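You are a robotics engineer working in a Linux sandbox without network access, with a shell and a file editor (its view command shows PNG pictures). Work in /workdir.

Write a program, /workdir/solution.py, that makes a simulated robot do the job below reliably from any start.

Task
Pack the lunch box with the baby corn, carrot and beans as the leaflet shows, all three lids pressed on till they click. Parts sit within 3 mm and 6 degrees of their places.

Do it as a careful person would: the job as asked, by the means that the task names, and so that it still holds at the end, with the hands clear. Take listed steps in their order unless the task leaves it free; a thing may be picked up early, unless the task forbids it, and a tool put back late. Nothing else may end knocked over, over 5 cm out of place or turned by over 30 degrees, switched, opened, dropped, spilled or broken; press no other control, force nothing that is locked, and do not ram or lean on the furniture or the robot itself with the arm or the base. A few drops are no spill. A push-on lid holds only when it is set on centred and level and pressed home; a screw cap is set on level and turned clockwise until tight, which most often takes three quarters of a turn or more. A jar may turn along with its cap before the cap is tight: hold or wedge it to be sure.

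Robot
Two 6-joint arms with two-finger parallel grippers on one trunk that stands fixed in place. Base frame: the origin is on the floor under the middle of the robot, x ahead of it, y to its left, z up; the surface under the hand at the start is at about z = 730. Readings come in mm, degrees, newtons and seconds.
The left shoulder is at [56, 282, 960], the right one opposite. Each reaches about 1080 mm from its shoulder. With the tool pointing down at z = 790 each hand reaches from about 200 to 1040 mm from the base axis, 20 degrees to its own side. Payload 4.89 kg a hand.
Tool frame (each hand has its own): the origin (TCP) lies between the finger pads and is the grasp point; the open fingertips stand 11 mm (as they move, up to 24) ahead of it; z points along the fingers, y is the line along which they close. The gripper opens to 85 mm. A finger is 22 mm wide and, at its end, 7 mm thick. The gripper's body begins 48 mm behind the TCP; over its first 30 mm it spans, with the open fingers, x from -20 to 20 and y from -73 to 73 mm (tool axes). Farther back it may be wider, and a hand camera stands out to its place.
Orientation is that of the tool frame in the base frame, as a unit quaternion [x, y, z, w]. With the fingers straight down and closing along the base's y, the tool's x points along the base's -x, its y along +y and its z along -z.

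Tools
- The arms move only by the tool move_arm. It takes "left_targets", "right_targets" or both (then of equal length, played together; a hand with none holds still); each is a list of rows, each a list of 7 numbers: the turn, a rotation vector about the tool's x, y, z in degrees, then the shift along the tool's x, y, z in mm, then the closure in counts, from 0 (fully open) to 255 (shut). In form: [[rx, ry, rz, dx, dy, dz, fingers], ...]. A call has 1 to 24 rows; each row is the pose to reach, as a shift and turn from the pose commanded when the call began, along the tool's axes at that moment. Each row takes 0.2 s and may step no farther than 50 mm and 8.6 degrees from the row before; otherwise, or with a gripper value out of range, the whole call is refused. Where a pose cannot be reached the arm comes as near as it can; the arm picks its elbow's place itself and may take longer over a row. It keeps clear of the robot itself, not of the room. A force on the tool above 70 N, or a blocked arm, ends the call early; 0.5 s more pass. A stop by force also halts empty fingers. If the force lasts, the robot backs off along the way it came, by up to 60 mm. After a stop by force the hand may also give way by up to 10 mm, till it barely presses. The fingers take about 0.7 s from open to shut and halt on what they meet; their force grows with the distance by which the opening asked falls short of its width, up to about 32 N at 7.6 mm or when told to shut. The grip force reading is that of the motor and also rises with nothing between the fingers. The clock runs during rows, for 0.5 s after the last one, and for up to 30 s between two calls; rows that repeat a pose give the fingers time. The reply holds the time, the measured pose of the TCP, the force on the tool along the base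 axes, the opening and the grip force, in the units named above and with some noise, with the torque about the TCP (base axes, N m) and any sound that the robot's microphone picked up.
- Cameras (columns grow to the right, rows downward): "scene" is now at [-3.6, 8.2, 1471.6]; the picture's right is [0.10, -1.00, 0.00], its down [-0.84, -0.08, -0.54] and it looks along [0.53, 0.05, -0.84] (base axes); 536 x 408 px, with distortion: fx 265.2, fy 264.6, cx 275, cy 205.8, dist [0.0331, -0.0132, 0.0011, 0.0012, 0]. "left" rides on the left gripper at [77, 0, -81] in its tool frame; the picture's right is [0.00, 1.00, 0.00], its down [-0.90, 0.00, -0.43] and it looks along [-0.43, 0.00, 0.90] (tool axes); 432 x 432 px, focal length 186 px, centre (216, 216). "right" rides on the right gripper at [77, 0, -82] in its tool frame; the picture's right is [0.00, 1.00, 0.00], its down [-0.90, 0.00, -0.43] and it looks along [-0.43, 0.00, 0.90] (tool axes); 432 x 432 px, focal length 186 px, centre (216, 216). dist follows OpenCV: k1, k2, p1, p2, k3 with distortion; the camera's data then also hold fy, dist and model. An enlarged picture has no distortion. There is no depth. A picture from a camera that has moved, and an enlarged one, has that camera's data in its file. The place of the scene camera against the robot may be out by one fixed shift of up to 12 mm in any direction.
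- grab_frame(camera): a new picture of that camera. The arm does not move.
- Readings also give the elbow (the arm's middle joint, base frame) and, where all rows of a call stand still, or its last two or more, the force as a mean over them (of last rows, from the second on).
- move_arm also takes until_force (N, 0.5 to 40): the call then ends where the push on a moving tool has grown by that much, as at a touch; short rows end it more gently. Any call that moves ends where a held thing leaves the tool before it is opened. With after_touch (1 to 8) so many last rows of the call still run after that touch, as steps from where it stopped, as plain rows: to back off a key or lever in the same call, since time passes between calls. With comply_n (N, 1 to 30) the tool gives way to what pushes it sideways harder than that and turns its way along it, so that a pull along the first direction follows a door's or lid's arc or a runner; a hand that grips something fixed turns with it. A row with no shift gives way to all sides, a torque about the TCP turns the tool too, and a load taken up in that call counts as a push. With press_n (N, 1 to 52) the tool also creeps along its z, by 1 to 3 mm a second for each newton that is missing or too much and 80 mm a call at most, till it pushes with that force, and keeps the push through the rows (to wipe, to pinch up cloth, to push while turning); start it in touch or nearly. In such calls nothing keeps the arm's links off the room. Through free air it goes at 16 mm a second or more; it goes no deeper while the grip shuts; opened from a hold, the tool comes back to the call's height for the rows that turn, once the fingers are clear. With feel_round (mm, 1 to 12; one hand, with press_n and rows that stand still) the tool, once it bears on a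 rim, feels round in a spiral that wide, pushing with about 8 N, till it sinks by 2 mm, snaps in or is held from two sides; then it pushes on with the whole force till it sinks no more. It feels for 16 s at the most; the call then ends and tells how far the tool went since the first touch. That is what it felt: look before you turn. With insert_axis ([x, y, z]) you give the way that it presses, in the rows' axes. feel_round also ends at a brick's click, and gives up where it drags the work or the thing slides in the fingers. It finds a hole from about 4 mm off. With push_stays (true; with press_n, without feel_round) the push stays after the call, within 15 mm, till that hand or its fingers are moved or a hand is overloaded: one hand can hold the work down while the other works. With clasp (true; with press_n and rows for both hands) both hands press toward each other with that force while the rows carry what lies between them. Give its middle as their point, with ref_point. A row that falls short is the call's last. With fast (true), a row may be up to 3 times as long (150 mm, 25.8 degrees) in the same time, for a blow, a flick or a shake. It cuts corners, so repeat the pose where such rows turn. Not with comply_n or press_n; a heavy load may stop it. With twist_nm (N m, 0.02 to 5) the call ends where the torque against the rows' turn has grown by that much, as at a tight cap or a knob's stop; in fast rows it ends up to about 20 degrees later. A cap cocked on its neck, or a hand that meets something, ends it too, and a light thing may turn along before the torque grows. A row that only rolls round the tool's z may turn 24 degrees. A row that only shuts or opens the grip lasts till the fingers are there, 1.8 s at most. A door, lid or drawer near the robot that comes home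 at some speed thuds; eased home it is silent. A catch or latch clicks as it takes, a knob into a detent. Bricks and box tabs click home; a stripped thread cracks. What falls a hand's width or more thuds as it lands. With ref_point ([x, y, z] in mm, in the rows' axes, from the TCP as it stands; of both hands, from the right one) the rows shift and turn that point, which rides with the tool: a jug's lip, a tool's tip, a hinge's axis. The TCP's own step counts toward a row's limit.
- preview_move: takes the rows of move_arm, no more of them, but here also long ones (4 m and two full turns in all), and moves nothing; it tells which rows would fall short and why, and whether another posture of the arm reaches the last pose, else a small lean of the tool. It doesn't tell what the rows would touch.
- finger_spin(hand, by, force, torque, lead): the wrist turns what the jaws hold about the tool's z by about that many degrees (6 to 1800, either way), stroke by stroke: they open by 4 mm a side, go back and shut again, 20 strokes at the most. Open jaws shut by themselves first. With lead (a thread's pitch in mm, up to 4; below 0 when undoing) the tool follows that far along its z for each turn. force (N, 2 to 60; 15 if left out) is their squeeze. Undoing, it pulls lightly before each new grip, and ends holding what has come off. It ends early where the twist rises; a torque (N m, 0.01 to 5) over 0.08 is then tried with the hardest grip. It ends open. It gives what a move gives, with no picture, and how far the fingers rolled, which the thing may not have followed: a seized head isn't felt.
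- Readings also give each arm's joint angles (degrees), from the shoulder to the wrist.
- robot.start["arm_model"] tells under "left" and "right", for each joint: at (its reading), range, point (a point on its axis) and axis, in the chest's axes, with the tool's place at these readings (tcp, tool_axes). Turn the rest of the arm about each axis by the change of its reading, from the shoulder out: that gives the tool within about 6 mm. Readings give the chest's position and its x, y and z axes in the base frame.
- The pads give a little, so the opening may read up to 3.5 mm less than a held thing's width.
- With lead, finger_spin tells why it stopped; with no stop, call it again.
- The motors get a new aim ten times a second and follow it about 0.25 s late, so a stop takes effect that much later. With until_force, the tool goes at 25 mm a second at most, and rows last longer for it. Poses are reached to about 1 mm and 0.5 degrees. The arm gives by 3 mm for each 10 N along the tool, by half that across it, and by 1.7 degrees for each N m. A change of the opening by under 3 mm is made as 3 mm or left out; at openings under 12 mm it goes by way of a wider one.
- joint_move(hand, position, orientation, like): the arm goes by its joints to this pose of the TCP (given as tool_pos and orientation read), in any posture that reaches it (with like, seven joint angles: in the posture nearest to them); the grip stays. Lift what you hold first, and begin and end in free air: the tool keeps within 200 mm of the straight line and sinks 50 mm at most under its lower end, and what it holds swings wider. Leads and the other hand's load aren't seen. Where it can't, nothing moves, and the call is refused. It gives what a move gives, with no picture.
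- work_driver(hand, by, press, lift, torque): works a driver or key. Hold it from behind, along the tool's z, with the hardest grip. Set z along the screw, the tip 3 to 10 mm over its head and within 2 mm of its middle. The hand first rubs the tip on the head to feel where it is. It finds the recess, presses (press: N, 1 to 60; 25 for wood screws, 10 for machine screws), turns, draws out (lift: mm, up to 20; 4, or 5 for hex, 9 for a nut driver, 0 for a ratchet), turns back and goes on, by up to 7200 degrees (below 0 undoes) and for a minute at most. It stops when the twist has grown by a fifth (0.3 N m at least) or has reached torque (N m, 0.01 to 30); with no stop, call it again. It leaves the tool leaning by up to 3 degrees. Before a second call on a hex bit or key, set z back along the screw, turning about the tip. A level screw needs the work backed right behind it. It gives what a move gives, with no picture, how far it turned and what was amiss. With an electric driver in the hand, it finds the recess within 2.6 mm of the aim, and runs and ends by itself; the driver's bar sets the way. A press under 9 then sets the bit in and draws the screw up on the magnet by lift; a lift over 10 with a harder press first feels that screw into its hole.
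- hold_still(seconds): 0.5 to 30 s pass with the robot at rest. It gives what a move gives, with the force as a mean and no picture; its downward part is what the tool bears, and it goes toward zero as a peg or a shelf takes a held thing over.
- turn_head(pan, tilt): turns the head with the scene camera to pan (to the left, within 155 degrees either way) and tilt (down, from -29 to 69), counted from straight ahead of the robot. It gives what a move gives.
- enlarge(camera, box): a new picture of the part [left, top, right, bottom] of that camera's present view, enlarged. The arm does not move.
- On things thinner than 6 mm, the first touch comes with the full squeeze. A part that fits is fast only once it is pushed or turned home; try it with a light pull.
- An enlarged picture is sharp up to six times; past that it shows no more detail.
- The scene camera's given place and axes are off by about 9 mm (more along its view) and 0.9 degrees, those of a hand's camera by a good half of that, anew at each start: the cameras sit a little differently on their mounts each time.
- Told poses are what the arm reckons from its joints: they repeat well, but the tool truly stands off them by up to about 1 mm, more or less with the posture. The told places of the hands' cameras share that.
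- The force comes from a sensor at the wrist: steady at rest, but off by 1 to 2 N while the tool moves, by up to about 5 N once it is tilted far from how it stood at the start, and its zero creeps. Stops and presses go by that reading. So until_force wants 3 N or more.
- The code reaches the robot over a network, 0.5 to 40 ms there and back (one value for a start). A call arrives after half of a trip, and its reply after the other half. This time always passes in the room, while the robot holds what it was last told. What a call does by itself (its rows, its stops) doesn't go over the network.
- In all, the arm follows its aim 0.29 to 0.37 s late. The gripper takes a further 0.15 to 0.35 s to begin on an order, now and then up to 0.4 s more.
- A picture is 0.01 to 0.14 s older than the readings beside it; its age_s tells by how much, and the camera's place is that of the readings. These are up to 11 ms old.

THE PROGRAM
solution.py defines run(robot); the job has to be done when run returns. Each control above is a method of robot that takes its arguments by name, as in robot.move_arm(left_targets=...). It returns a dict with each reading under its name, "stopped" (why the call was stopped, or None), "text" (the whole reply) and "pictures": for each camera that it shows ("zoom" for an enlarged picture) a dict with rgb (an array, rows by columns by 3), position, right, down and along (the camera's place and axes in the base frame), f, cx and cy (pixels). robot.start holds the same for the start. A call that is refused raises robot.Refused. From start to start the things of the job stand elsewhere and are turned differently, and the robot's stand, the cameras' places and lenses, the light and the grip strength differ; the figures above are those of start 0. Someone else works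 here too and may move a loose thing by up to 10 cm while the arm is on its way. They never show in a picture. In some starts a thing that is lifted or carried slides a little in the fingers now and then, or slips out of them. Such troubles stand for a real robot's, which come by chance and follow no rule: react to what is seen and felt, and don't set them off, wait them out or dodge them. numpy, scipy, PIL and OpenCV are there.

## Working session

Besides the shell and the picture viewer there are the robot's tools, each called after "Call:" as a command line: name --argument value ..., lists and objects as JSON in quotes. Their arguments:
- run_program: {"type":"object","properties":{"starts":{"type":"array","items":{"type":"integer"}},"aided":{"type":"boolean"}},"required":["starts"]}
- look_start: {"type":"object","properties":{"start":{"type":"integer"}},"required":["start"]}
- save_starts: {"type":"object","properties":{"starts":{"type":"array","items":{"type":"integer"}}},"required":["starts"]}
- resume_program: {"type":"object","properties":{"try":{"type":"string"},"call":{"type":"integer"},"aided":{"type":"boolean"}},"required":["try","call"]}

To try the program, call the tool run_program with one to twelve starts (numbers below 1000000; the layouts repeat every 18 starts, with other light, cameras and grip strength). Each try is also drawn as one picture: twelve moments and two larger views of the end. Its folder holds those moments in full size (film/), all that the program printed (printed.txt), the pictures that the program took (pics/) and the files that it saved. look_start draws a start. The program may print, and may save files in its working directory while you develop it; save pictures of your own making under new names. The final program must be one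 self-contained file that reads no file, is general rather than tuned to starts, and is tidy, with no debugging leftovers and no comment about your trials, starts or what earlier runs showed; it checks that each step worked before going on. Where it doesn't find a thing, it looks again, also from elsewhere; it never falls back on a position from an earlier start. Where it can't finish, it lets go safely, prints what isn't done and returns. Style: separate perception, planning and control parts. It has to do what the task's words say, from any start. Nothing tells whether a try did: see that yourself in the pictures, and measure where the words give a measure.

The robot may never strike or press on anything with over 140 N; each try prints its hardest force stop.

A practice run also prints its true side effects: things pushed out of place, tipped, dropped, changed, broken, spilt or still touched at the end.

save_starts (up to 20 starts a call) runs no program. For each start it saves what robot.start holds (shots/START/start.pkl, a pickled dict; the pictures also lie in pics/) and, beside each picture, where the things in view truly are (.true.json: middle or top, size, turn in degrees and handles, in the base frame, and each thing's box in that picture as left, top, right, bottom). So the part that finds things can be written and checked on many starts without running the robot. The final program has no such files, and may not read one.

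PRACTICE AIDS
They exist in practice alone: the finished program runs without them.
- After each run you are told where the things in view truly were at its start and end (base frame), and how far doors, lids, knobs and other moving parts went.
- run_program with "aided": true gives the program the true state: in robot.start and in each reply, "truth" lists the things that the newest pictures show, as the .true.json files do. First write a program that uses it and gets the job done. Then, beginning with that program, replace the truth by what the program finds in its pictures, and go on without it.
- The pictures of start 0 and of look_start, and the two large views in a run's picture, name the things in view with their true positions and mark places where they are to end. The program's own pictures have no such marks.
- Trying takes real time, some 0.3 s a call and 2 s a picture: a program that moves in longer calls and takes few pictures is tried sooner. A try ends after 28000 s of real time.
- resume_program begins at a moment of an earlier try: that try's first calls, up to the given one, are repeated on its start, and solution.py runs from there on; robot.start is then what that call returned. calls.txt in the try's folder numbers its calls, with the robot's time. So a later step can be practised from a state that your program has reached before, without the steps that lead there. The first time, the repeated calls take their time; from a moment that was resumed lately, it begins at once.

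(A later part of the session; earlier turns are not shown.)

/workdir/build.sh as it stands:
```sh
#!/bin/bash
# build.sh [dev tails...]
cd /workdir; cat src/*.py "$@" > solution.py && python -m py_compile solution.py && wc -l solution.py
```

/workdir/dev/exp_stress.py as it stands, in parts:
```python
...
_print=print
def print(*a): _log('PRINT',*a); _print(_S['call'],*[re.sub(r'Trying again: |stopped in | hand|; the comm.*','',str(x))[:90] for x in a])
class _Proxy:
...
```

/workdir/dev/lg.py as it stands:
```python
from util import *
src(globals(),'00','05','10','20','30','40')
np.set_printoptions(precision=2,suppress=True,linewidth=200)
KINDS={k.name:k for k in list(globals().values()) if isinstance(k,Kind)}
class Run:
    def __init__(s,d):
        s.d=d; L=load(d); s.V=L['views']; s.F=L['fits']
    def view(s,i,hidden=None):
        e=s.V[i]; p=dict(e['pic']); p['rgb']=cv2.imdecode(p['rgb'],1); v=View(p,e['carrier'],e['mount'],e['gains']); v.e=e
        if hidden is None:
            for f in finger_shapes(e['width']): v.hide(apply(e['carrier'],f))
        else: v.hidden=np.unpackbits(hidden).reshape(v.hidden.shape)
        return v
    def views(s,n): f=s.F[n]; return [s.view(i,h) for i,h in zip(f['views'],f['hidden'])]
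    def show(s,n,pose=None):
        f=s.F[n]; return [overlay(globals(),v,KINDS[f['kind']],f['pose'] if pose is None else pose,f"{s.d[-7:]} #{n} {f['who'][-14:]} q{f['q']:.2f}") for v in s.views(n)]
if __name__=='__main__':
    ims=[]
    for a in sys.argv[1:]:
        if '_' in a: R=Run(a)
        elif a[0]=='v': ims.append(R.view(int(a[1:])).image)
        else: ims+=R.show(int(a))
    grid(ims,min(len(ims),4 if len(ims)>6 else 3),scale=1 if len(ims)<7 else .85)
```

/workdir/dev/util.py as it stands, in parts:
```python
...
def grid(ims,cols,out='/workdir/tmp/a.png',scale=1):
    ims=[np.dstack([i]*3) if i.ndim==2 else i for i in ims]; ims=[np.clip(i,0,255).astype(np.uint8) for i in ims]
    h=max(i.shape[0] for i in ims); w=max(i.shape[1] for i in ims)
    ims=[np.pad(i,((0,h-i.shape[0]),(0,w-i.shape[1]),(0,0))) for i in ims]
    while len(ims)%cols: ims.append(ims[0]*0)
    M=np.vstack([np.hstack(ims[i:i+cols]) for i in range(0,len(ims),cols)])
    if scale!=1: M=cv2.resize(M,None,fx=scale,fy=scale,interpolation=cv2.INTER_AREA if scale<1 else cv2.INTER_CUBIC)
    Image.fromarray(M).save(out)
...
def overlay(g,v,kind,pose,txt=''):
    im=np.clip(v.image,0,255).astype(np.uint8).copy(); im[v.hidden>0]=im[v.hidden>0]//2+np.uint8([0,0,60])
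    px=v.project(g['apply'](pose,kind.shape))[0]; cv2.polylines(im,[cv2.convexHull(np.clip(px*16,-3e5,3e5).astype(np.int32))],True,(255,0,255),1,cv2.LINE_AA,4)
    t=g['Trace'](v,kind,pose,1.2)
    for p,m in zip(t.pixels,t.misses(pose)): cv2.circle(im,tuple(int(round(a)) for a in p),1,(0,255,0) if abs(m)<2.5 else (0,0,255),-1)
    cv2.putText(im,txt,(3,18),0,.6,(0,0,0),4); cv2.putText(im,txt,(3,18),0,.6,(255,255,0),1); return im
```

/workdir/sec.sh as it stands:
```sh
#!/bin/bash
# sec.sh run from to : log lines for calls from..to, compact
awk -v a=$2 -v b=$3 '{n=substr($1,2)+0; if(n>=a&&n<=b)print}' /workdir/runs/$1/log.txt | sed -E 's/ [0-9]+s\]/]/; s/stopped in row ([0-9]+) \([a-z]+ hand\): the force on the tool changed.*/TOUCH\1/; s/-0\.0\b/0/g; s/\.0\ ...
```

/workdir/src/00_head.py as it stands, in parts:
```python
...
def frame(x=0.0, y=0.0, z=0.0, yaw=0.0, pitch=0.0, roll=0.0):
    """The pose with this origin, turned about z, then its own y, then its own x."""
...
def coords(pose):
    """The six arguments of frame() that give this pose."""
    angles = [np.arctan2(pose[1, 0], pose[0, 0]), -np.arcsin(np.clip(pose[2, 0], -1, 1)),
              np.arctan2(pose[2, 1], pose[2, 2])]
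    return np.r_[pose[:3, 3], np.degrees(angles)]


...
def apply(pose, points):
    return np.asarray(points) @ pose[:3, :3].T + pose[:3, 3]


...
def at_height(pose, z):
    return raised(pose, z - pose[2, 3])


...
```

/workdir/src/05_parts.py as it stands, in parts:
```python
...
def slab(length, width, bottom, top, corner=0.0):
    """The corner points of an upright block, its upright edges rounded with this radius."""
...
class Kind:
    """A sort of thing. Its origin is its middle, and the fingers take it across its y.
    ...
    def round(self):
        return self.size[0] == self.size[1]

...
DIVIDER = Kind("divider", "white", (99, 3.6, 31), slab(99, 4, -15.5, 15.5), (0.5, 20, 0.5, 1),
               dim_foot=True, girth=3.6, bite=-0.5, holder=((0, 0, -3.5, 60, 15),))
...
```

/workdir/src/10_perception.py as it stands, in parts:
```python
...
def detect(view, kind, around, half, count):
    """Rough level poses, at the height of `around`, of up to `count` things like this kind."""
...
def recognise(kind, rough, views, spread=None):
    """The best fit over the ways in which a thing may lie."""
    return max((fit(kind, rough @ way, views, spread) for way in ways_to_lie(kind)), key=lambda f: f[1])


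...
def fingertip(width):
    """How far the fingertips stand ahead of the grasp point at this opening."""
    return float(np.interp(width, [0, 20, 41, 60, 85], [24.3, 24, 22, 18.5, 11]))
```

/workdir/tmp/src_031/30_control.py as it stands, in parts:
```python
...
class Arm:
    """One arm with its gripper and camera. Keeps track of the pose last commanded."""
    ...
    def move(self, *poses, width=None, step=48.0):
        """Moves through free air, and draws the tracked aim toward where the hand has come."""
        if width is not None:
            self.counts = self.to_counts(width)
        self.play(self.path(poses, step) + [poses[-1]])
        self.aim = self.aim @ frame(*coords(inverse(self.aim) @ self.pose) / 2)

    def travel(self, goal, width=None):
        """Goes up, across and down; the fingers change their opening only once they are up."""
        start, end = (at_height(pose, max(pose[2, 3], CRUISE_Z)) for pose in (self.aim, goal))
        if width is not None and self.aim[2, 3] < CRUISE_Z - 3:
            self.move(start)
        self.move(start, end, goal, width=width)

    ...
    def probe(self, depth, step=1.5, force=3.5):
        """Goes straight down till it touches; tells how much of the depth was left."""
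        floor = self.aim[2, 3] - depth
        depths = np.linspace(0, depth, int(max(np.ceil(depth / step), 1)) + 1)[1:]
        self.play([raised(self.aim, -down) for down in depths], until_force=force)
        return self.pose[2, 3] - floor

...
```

View /workdir/tmp/a.png

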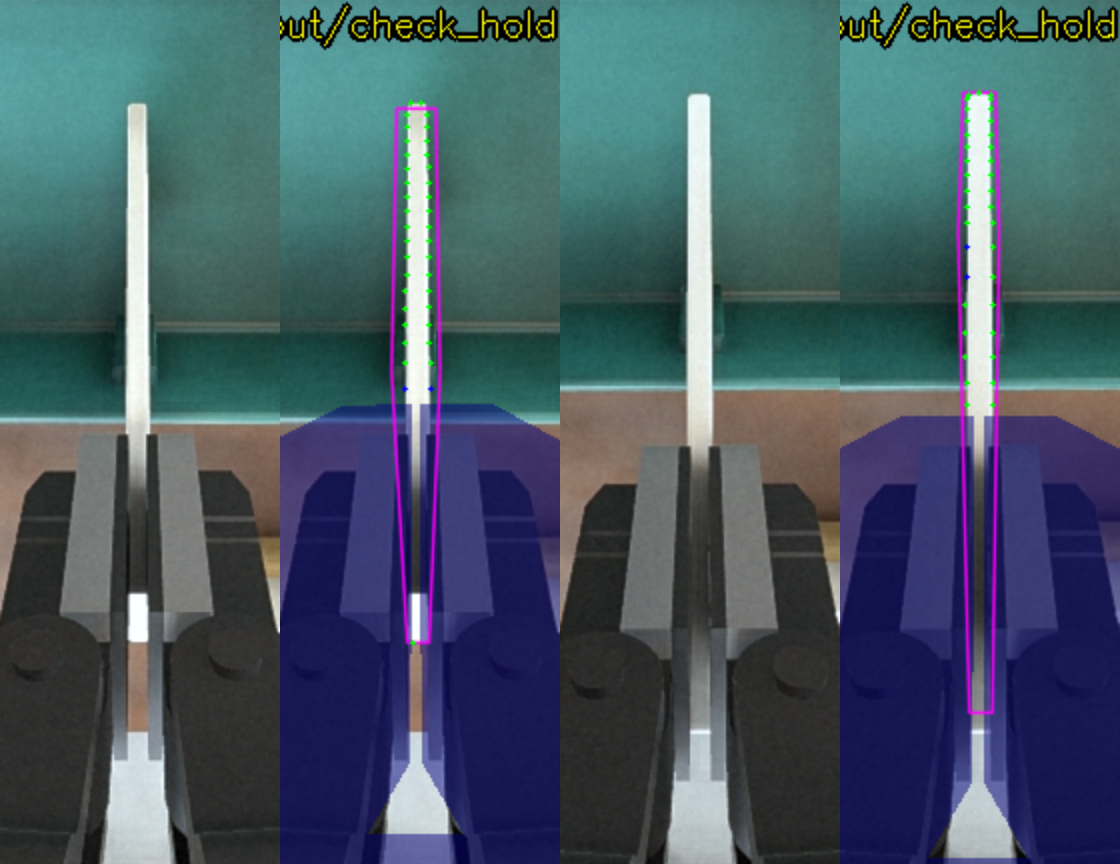

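```bash
cd /workdir && (./sec.sh 035_start103 346 412 190; echo ...; ./sec.sh 035_start103 500 576 190) | grep -vE "inspect/travel|settle |recognise|identify|recover [0-9]|=====|l travel [0-9] " | sed -E 's/ T \[[^]]*\]//; s/Trying again: //; s/ F \[[^]]*\]//' | cut -c1-130 | awk '!/check_hold/ || ++n%3==1'
```

```text
[346] GRASP bean [369.8,219.5,735,101.8,0,0] hold [-30,0,-23.7,0,0,0] 14.2 -2.5
[348] l probe 7 [364.2,248.9,760.1,102.1,0,-0.2] w 13.9 0 TOUCH7
[349] l grip 1 [363.8,248.8,761.1,102,0.1,-0.2] w 7.7 17.3 
[350] l travel 19 [364,248.8,836.4,102,0.1,-0.2] w 6 0 stopped in row 4 (left hand): the held thing left the tool; the commanded p
[350] PRINT stopped in row 4 (left hand): the held thing left the tool; the commanded pose is now the measured one
[353] l travel 15 [552.8,9.6,845.4,0.2,0.1,0.2] w 6 0 
[354] fit #213 check_hold bean [522.9,11.4,819.3,-0.5,0,0.2] d [0,1.7,0,-0.6,0,0] q 0.33
[356] l lay_aside/travel 17 [434.6,100.1,797.6,90.1,0.1,-0.2] w 6 0.1 
[357] l lay_aside/probe 11 [434.7,100,772.4,90.1,0.1,-0.1] w 6 0 
[358] l lay_aside/let_go/grip 1 [434.7,100,772.4,90.1,0.1,-0.1] w 16 0.1 
[358] PRINT the bean has to be taken afresh
[375] fit #219 inspect bean [371.1,211,735,99.9,0.3,-0.1] d [3.5,1.7,-6.4,1.2,3.5,0] q 0.77
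[376] GRASP bean [371.1,211,735,99.8,0,0] hold [-30,0,-23.7,0,0,0] 14.2 0.5
[378] l probe 7 [366,240.5,760.2,99.8,0.2,0] w 14.8 0.2 TOUCH7
[379] l grip 1 [365.9,240.4,761,99.8,0.2,0] w 7.1 4.7 
[380] l travel 19 [366.1,240.4,819.5,99.9,0.2,0] w 5.3 0.1 stopped in row 3 (left hand): the held thing left the tool; the command
[380] PRINT stopped in row 3 (left hand): the held thing left the tool; the commanded pose is now the measured one
[383] l travel 15 [552.9,10.2,844.9,0.1,0.2,0.1] w 5.3 0.1 
[384] fit #221 check_hold bean [523,12.1,818.9,-0.4,0.1,0.1] d [0,1.9,0,-0.5,0,0] q 0.39
[386] l lay_aside/travel 18 [433.8,99.6,798,89.8,0.3,-0.2] w 5.3 0.1 
[387] l lay_aside/probe 11 [434.1,100,772.6,89.8,0.3,-0.2] w 5.3 0.1 
[388] l lay_aside/let_go/grip 1 [434.1,100,772.6,89.8,0.3,-0.2] w 15.1 0 
[388] PRINT the bean has to be taken afresh
[404] fit #227 inspect bean [369.8,219,734.7,99.9,0.3,-0.1] d [9.3,1.9,-7.3,1.6,4.9,0] q 0.99
[405] GRASP bean [369.8,219,735,99.9,0,0] hold [-30,0,-23.7,0,0,0] 14.2 -2.4
[407] l probe 7 [365,248.5,760.2,100,0.2,0] w 14.5 0 TOUCH7
[408] l grip 1 [365.2,248.3,762.8,100,0.2,-0.1] w 1.5 17.1 
[409] l grip 1 [364.8,248.4,763.1,100,0.2,0] w 13.9 0.1 
[409] PRINT the fingers missed the bean
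...
[506] fit #249 inspect bean [601.2,50.3,748.3,83.5,-0.3,1] d [-3.1,-3.8,-10.3,-4.5,12.3,0] q 0.67
[507] GRASP bean [601.2,50.3,747,83.5,0,0] hold [0,0,-10.3,90,0,0] 85.2 -0.5
[508] l travel 17 [601.2,50.3,785.3,-6.3,-0.1,0.1] w 85.2 0 
[509] l probe 7 [601.2,50.4,757.4,-6.3,-0.1,0.1] w 85.2 0.1 
[510] l grip 1 [601.2,50.4,757.8,-6.3,-0.1,0.1] w 77.2 5.2 
[512] l lay_aside/travel 21 [652.1,29.5,782.7,83.3,0.1,0.1] w 77.2 5.4 
[513] l lay_aside/probe 11 [652.1,29.6,757.7,83.3,0.1,0.1] w 77.2 5.7 
[514] l lay_aside/let_go/grip 1 [652.1,29.6,757.7,83.8,0.1,0.1] w 84.8 0 
[514] PRINT the bean has to be taken afresh
[524] fit #252 inspect bean [652,29.1,746.9,173.4,0.8,0.4] d [-1.3,-2.4,-6.8,-2.8,9,0] q 0.95
[525] GRASP bean [652,29.1,747,173.4,0,0] hold [-30,0,-21.9,-180,0,0] 22.2 -6.5
[527] l probe 7 [681.7,25.3,769.1,-6.5,-0.1,-0.1] w 21.9 0 
[528] l grip 1 [681.7,25.3,769.1,-6.5,-0.1,-0.1] w 10 19.8 
[530] fit #254 check_hold bean [523.1,-15.2,823,179.8,-0.1,-0.1] d [0.3,-0.2,0,-0.1,0,0] q 1
[531] fit #257 check_base/measure box [523.6,29.3,764,0.1,0,0] d [0.1,0.3,0,0,0,0] q 1
[531] RELEASE [-24.5,-0.1,30.9,-31.6]
[532] l lower 7 [529.3,-16.1,852.6,0.3,-31.7,0.3] w 10 19.5 
[533] SETTLE 1 [0.18,-0.22,0.55,0.07,-0.07,0.32] [0.01,-0.02,0.07,-0.06,-0.07,-0.07]
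[534] l lower/probe 17 [529.9,-16,805.2,0.1,-31.7,0] w 10 19.2 
[535] l let_go/grip 1 [530.1,-15.7,804.2,0.1,-31.7,0] w 13.9 0 
[536] l check/tidy/check_row/look_down_on/travel 4 [529.8,-15.7,844.9,0.1,-31.6,0] w 13.9 0 
[537] l check/tidy/check_row/look_down_on/travel 8 [573.9,-3.5,845.4,0,0.1,0.1] w 85.2 0.1 
[538] fit #258 check/tidy/check_row/check_base/measure box [523.8,28.9,764,0.1,0,0] d [0.1,-0.5,0,0,0,0] q 1
[539] ROW bean v154 [[-0.3,-0.9,-0.1],[0.8,0.1,-0.1]] true []
[539] PLACED bean [0.8,0.1,0,-0.1,0,0]
[547] fit #262 inspect bean [370.6,219.2,734.9,99.6,0.4,0] d [0,0.4,-1.1,-0.7,-2.3,0] q 0.99
[548] GRASP bean [370.6,219.2,735,99.6,0,0] hold [-30,0,-23.7,0,0,0] 14.2 -0.7
[550] l probe 7 [365.9,248.4,760.4,99.8,0.3,0.4] w 13.9 0.1 TOUCH7
[551] l grip 1 [365.7,248.7,762.6,99.8,0.4,0.3] w 3.2 12.1 
[552] l grip 1 [365.6,248.7,762.5,99.8,0.3,0.4] w 14.5 0.1 
[552] PRINT the fingers missed the bean
[562] fit #265 inspect bean [370.9,219.2,734.6,99.8,0.3,0] d [0.3,0.6,-1.7,-0.6,-2.1,0] q 0.96
[563] GRASP bean [370.9,219.2,735,99.8,0,0] hold [-30,0,-23.7,0,0,0] 14.2 -0.1
[565] l probe 7 [366.2,248.7,760.3,99.9,-0.3,0] w 14.5 0 TOUCH7
[566] l grip 1 [366.8,248.6,762.6,99.8,0,0] w 4.8 1.7 stopped in row 1 (left hand): the held thing left the tool; the commanded p
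[566] PRINT stopped in row 1 (left hand): the held thing left the tool; the commanded pose is now the measured one
[576] fit #268 inspect bean [371.9,219.5,734.6,99.5,-0.1,-0.2] d [0.1,-0.7,2.2,1.7,5,0] q 0.93
[576] PRINT the fingers cannot get at the bean
```

```bash
cd /workdir/dev && python lg.py 035_start103 227 268 213 249; grep -E "NOTE bean|board \[" ../runs/035_start103/log.txt | cut -c1-200
```

```text
[64 66s] fit #121 survey/detect_broad board [552.2, 29.6, 736.0, -0.2, -0.0, 0.0] d [5.6, -11.5, 0.0, 0.2, -0.0, 0.0] q 0.81
[64 66s] NOTE bean [[373.0, 220.0, 747.0, 98.0], [442.0, 350.0, 747.0, 40.0], [600.0, 50.0, 747.0, 83.0]] of [([373.0, 220.0], 0.97), ([442.0, 350.0], 0.94), ([600.0, 50.0], 0.9), ([602.0, 49.0], 0.84
```

View /workdir/tmp/a.png

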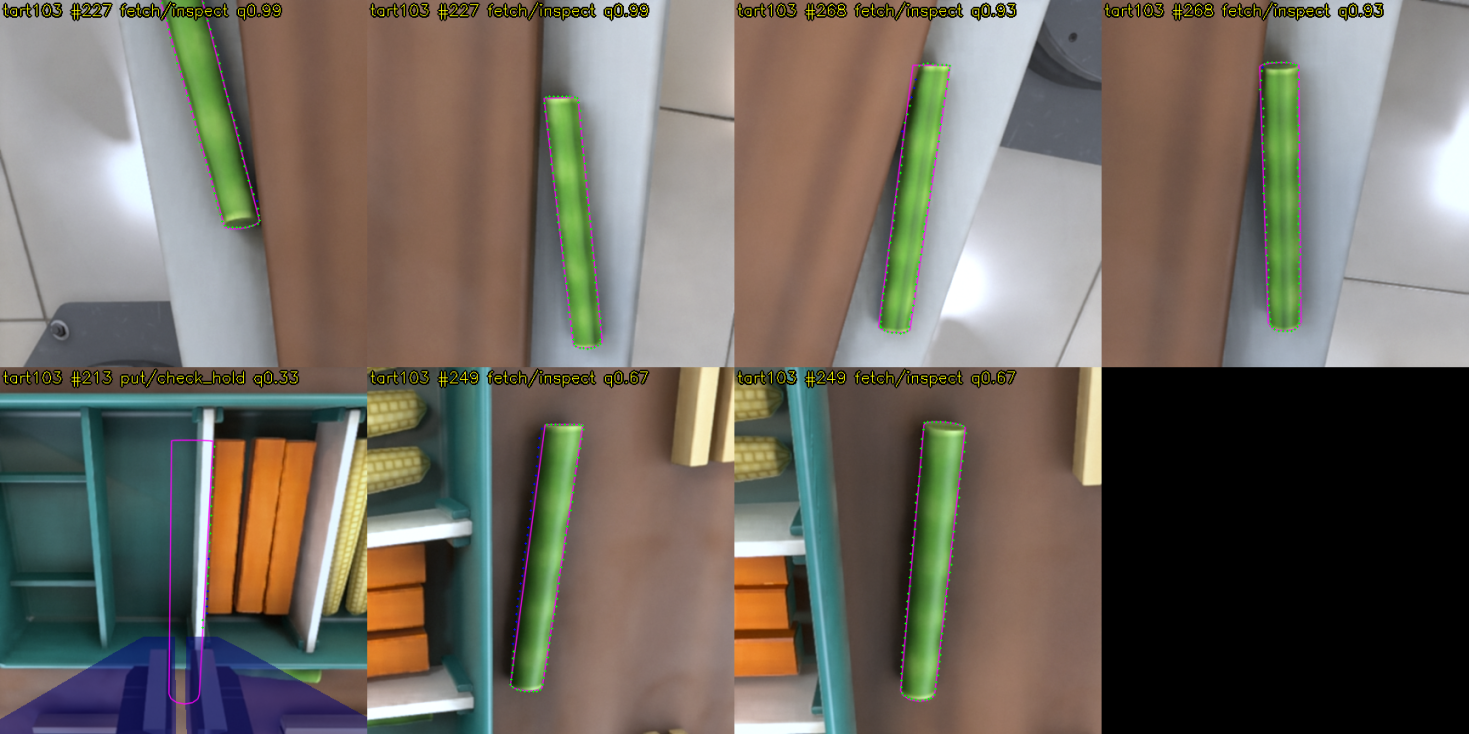

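```bash
cd /workdir && cat > dev/exp_edge.py <<'E'

def run(robot):
    arm=Arm(robot,'left')
    for w,yaw in ((14,90),(14,100),(40,90)):
        arm.travel(frame(673+w/2,0,800,yaw),width=w); out=[]
        for off in (3,5,6,6.5,7,7.5,8,8.5,9,10,11,12,13,14,16):
            h=frame(673+arm.width/2+off,0,742+fingertip(w)+4,yaw); arm.move(at_height(arm.aim,h[2,3])); arm.move(h); arm.probe(17,step=1.5)
            p=coords(arm.pose); out.append(f"{p[0]-673-arm.width/2:.1f}:{742+fingertip(w)-p[2]:.1f}")
        print(w,yaw,' '.join(out))
    arm.travel(frame(690,0,800,0),width=14); out=[]
    for off in (9,10,10.5,11,11.5,12,13,14,15,16):
        h=frame(673+off,0,742+fingertip(14)+4,0); arm.move(at_height(arm.aim,h[2,3])); arm.move(h); arm.probe(17,step=1.5)
        p=coords(arm.pose); out.append(f"{p[0]-673:.1f}:{742+fingertip(14)-p[2]:.1f}")
    print('x',' '.join(out))
E
./build.sh dev/exp_edge.py
```

```text
1641 solution.py
```

Call:
run_program --starts '[0]' --aided true

```text
start 0: the program ran to its end; ended at 273 s after 172 calls; force stops 0; side effects: none; picture: runs/038_start0/film.png
truly, at the start (base frame, mm): divider middle [597.0, 55.0, 757.0], turned 0.0 degrees; divider middle [597.0, -95.0, 757.0], turned 0.0 degrees; baby corn cob middle [404.0, 251.0, 749.0], turned -67.0 degrees; carrot baton middle [475.0, 290.0, 748.0], turned 63.0 degrees; trimmed bean middle [585.0, 401.0, 735.0], turned 0.0 degrees; baby corn cob middle [542.0, 195.0, 749.0], turned 171.0 degrees; carrot baton middle [361.0, 390.0, 745.0], turned 76.0 degrees; trimmed bean middle [360.0, 41.0, 747.0], turned -57.0 degrees; baby corn cob middle [672.0, 286.0, 749.0], turned 27.0 degrees; carrot baton middle [367.0, -61.0, 748.0], turned -82.0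 degrees; trimmed bean middle [455.0, 382.0, 747.0], turned -128.0 degrees; sauce pot middle [319.0, -265.0, 748.0], turned -138.0 degrees; short chopstick middle [365.0, -295.0, 754.0], turned -90.0 degrees; short chopstick middle [405.0, -295.0, 754.0], turned -90.0 degrees; sauce pot lid middle [449.0, -344.0, 748.0], turned 179.0 degrees; lunch box lid middle [646.0, -342.0, 752.0], turned 7.0 degrees
truly, at the end (base frame, mm): divider middle [597.0, 55.0, 757.0], turned 0.0 degrees; divider middle [597.0, -95.0, 757.0], turned 0.0 degrees; baby corn cob middle [404.0, 251.0, 749.0], turned -67.0 degrees; carrot baton middle [475.0, 290.0, 748.0], turned 63.0 degrees; trimmed bean middle [585.0, 401.0, 735.0], turned 0.0 degrees; baby corn cob middle [542.0, 195.0, 749.0], turned 171.0 degrees; carrot baton middle [361.0, 391.0, 745.0], turned 76.0 degrees; trimmed bean middle [360.0, 41.0, 747.0], turned -57.0 degrees; baby corn cob middle [672.0, 286.0, 749.0], turned 27.0 degrees; carrot baton middle [367.0, -61.0, 748.0], turned -82.0 degrees; trimmed bean middle [455.0, 382.0, 746.0], turned -128.0 degrees; sauce pot middle [319.0, -265.0, 748.0], turned -138.0 degrees; short chopstick middle [365.0, -295.0, 754.0], turned -90.0 degrees; short chopstick middle [405.0, -295.0, 754.0], turned -90.0 degrees; sauce pot lid middle [449.0, -344.0, 748.0], turned 179.0 degrees; lunch box lid middle [646.0, -342.0, 752.0], turned 7.0 degrees
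14 90 2.7:0.4 4.8:0.4 7.0:2.7 6.7:3.1 7.0:5.9 8.0:6.1 7.7:6.1 8.9:6.1 9.3:6.2 9.8:6.1 11.9:7.9 12.7:9.9 13.2:11.9 13.7:12.1 16.1:12.4
14 100 3.7:0.2 4.9:0.2 6.3:0.3 6.7:0.5 7.4:0.8 7.0:0.5 8.5:6.2 8.7:6.3 8.5:6.0 10.5:6.5 11.2:6.0 12.9:8.2 13.9:10.8 14.3:12.2 16.1:12.2
40 90 3.0:-0.1 5.3:0.1 6.3:0.8 6.6:1.1 7.1:5.7 7.6:5.8 8.5:6.2 8.1:5.8 8.9:6.1 9.9:6.1 10.9:6.2 12.4:9.0 13.3:11.9 14.1:12.0 15.9:12.0
x 9.3:0.3 10.2:0.3 10.4:0.3 10.8:12.3 11.7:12.2 11.8:12.2 13.2:12.2 14.1:12.2 15.0:12.2 16.0:12.4
```

```bash
cd /workdir/dev && cat ed.py cover.py; cat > t3.py <<'E'
from lg import *
FLAT=Kind("divider","white",(99,31,3.6),slab(99,31,-1.8,1.8),(6,20,10,15),girth=31,bite=-.9,lever=36)
R=Run('035_start102'); ims=[]
for i,e in enumerate(R.V):
    if 118<e['call']<156:
        v=R.view(i); out=[]
        for K in (DIVIDER,FLAT):
            c=apply(e['carrier'],(-40,0,0)); r=detect(v,K,frame(c[0],c[1],K.resting_z),130,3)
            fs=[recognise(K,x,[v]) for x in r]; out.append([(np.round(coords(p)[:4]).tolist(),round(float(q),2)) for p,q in fs if q>.45])
        print(i,e['call'],out)
        if fs and len(ims)<4: ims.append(overlay(globals(),v,FLAT,fs[0][0]))
grid(ims,4,scale=.8)
E
python t3.py
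```

```text
def sub(f,a,b,n=1):
    p='/workdir/'+f if '/' in f else __import__('glob').glob(f'/workdir/src/{f}*')[0]; s=open(p).read()
    assert s.count(a)>=1,('missing',a[:60]); assert n==0 or s.count(a)==n,('count',s.count(a),a[:60]); open(p,'w').write(s.replace(a,b))
def between(f,a,b,new):
    p='/workdir/'+f if '/' in f else __import__('glob').glob(f'/workdir/src/{f}*')[0]; s=open(p).read()
    i=s.index(a); j=s.index(b,i+1) if b else len(s); open(p,'w').write(s[:i]+new+s[j:])
from lg import *
import time
def make(kind):
    L=Layout(); L.box=frame(550,0,764); L.board=frame(580,0,736)
    for p in LEAFLET:
        if p.kind is kind: break
        L.packed[p]=p.pose
    return L
if __name__=='__main__':
  for kind,wall in ((CORN,21.9),(CARROT,17.2),(BEAN,15.6)):
    P=[p for p in LEAFLET if p.kind is kind]; mid=P[2].pose
    for first in (None,P[0],P[1]):
        s=''
        for y in np.round(np.linspace(-wall,wall,17),1):
            L=make(kind)
            if first:
                L.packed[first]=first.pose; fy=first.pose[1,3]-mid[1,3]
                if (y-fy)*np.sign(fy)>-kind.girth: continue
            s+=f' {y}:'
            for p,n in zip(P,'+-0'):
                if p is first: continue
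                L.packed[p]=mid@frame(0,y)
                if plan_push(p,L): s+='P'+n
                if plan_roll(p,L): s+='r'+n
                del L.packed[p]
        print(kind.name,first and round(fy),s)
68 122 [[([709.0, -44.0, 757.0, 107.0], 0.52), ([697.0, -48.0, 757.0, 103.0], 0.52)], [([708.0, -43.0, 744.0, 106.0], 0.84), ([623.0, 72.0, 741.0, -1.0], 0.46)]]
69 123 [[([709.0, -44.0, 757.0, 107.0], 0.48)], [([708.0, -44.0, 743.0, 107.0], 0.84)]]
70 124 [[([709.0, -44.0, 757.0, 107.0], 0.48)], [([708.0, -44.0, 743.0, 107.0], 0.84)]]
71 125 [[], []]
72 126 [[([709.0, -44.0, 757.0, 107.0], 0.54)], [([708.0, -44.0, 743.0, 107.0], 0.84)]]
73 129 [[([620.0, 70.0, 758.0, -1.0], 0.91)], [([708.0, -44.0, 745.0, 107.0], 0.91)]]
74 130 [[], [([708.0, -44.0, 743.0, 107.0], 0.9)]]
75 131 [[], [([708.0, -44.0, 743.0, 107.0], 0.9)]]
76 132 [[], []]
77 133 [[], [([708.0, -44.0, 743.0, 107.0], 0.91)]]
78 136 [[([627.0, 69.0, 757.0, -1.0], 0.94), ([717.0, -24.0, 757.0, 107.0], 0.46), ([717.0, -24.0, 757.0, 108.0], 0.48)], [([708.0, -43.0, 747.0, 107.0], 1.0), ([834.0, 96.0, 746.0, 90.0], 0.5)]]
79 137 [[], [([708.0, -44.0, 744.0, 107.0], 1.0)]]
80 138 [[], [([708.0, -44.0, 745.0, 107.0], 1.0)]]
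81 139 [[], [([708.0, -44.0, 745.0, 107.0], 1.0)]]
82 140 [[([721.0, -40.0, 758.0, 107.0], 0.51), ([699.0, -47.0, 757.0, 107.0], 0.45)], [([708.0, -44.0, 746.0, 107.0], 1.0)]]
83 143 [[], [([708.0, -44.0, 745.0, 107.0], 1.0), ([626.0, -43.0, 744.0, -0.0], 0.56), ([836.0, 70.0, 744.0, 89.0], 0.47)]]
84 144 [[], [([708.0, -44.0, 743.0, 107.0], 1.0)]]
85 145 [[], [([708.0, -44.0, 744.0, 107.0], 1.0), ([652.0, -42.0, 744.0, 89.0], 0.58)]]
86 146 [[], [([708.0, -44.0, 744.0, 107.0], 1.0), ([625.0, -44.0, 744.0, 0.0], 0.53)]]
87 147 [[], [([626.0, -44.0, 744.0, 0.0], 0.48)]]
88 148 [[([717.0, -45.0, 757.0, 107.0], 0.49)], [([708.0, -44.0, 744.0, 107.0], 1.0)]]
89 151 [[([631.0, 70.0, 758.0, -1.0], 0.82), ([708.0, -42.0, 758.0, 107.0], 0.57)], [([708.0, -44.0, 744.0, 107.0], 0.81)]]
90 152 [[([707.0, -41.0, 758.0, 107.0], 0.48), ([708.0, -43.0, 758.0, 107.0], 0.48)], [([709.0, -44.0, 742.0, 107.0], 0.78)]]
91 153 [[([707.0, -42.0, 757.0, 107.0], 0.48), ([708.0, -43.0, 758.0, 107.0], 0.5)], [([709.0, -44.0, 742.0, 107.0], 0.78)]]
92 154 [[], []]
93 155 [[([708.0, -43.0, 758.0, 107.0], 0.5), ([708.0, -43.0, 758.0, 107.0], 0.5)], [([709.0, -44.0, 742.0, 106.0], 0.78)]]
```

View /workdir/tmp/a.png

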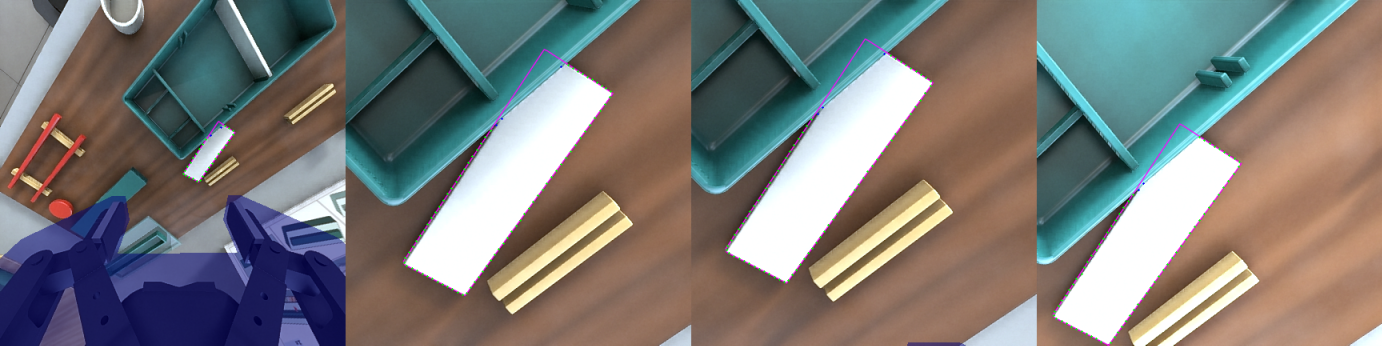

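```bash
cd /workdir && grep "ROW baby" runs/035_start106/log.txt | cut -c1-130 | tail -3; ./sec.sh 035_start106 205 232 | grep -E "GRASP|grip|probe" | sed -E 's/ T \[[^]]*\]//' | cut -c1-120; cat dev/q2.py; cd dev; python cover.py > ../tmp/cover_old.txt; python q2.py > ../tmp/q2_old.txt; wc ../tmp/*_old.txt
```

```text
[207 280s] ROW baby corn v85 [[0.1, -0.8, -1.4], [3.2, 0.2, 1.6]] true []
[232 315s] ROW baby corn v92 [[-0.0, -0.6, -2.8], [3.4, 0.3, 1.8], [-1.0, 1.2, 3.1]] true []
[572 778s] ROW baby corn v175 [[-0.1, 0.2, -1.9], [3.3, 0.6, 1.4], [-1.1, 2.2, 0.9]] true []
[217] GRASP baby corn [735.6,355.9,744.9,18,17.8,0] hold [-18,0,-21.6,0,0,0] 24.96 -3.6
[219] l probe 7 [758.2,363.8,759.2,18.2,17.7,0.2] F [-1.9,1.2,1.2] w 24.8 0 
[220] l grip 1 [758.2,363.9,759.2,18.2,17.7,0.2] F [-2.2,1.1,0.8] w 13.2 16 
[227] l lower/probe 17 [531.5,51.8,788.9,-0.4,-17.6,-0.2] F [2.4,0.2,0.9] w 13.2 16.2 
[228] l let_go/grip 1 [531.3,51.8,787.6,-0.4,-17.6,-0.2] F [1.2,0.6,-0.2] w 16.8 0.1 
from cover import *
for kind in (CORN,CARROT,BEAN,CHOPSTICK):
    L=make(kind)
    for p in [p for p in LEAFLET if p.kind is kind]:
        hand=frame(*L.target(p)[:3,3],90*(kind is CHOPSTICK)+180*(kind is CORN))@frame(kind.lever,0,kind.bite+fingertip(kind.girth)); t=time.time()
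        r=plan_release(hand,kind.girth,p,L); print(kind.name,coords(r)-coords(hand),round(time.time()-t,1),apply(r@inverse(hand)@L.target(p),(-kind.size[0]/2,0,-kind.size[2]/2)))
        L.packed[p]=inverse(L.box)@L.target(p)
for kind,ys in [(CARROT,[-1.5]),(CARROT,[-9.8]),(CARROT,[-17.4]),(CARROT,[14,-17.3]),(CARROT,[14,-.6]),(BEAN,[12.4,-2.9]),(BEAN,[12.4,-15.6]),(BEAN,[12.4,0,-15.6]),(BEAN,[12.4,2.3]),(CORN,[16,0]),(CORN,[16,-21.9])]:
    L=make(kind); t=time.time(); L=allot(kind,[L.middle(kind)@frame(0,y) for y in ys],L); k=plan_nudge(kind,L,True)
    print(kind.name,ys,[round(L.error(p)[1,3],1) for p in L.filled(kind)],k and (k.bears,k.opening),round(time.time()-t,1))
   9  128 1267 ../tmp/cover_old.txt
  22  223 1522 ../tmp/q2_old.txt
  31  351 2789 total
```

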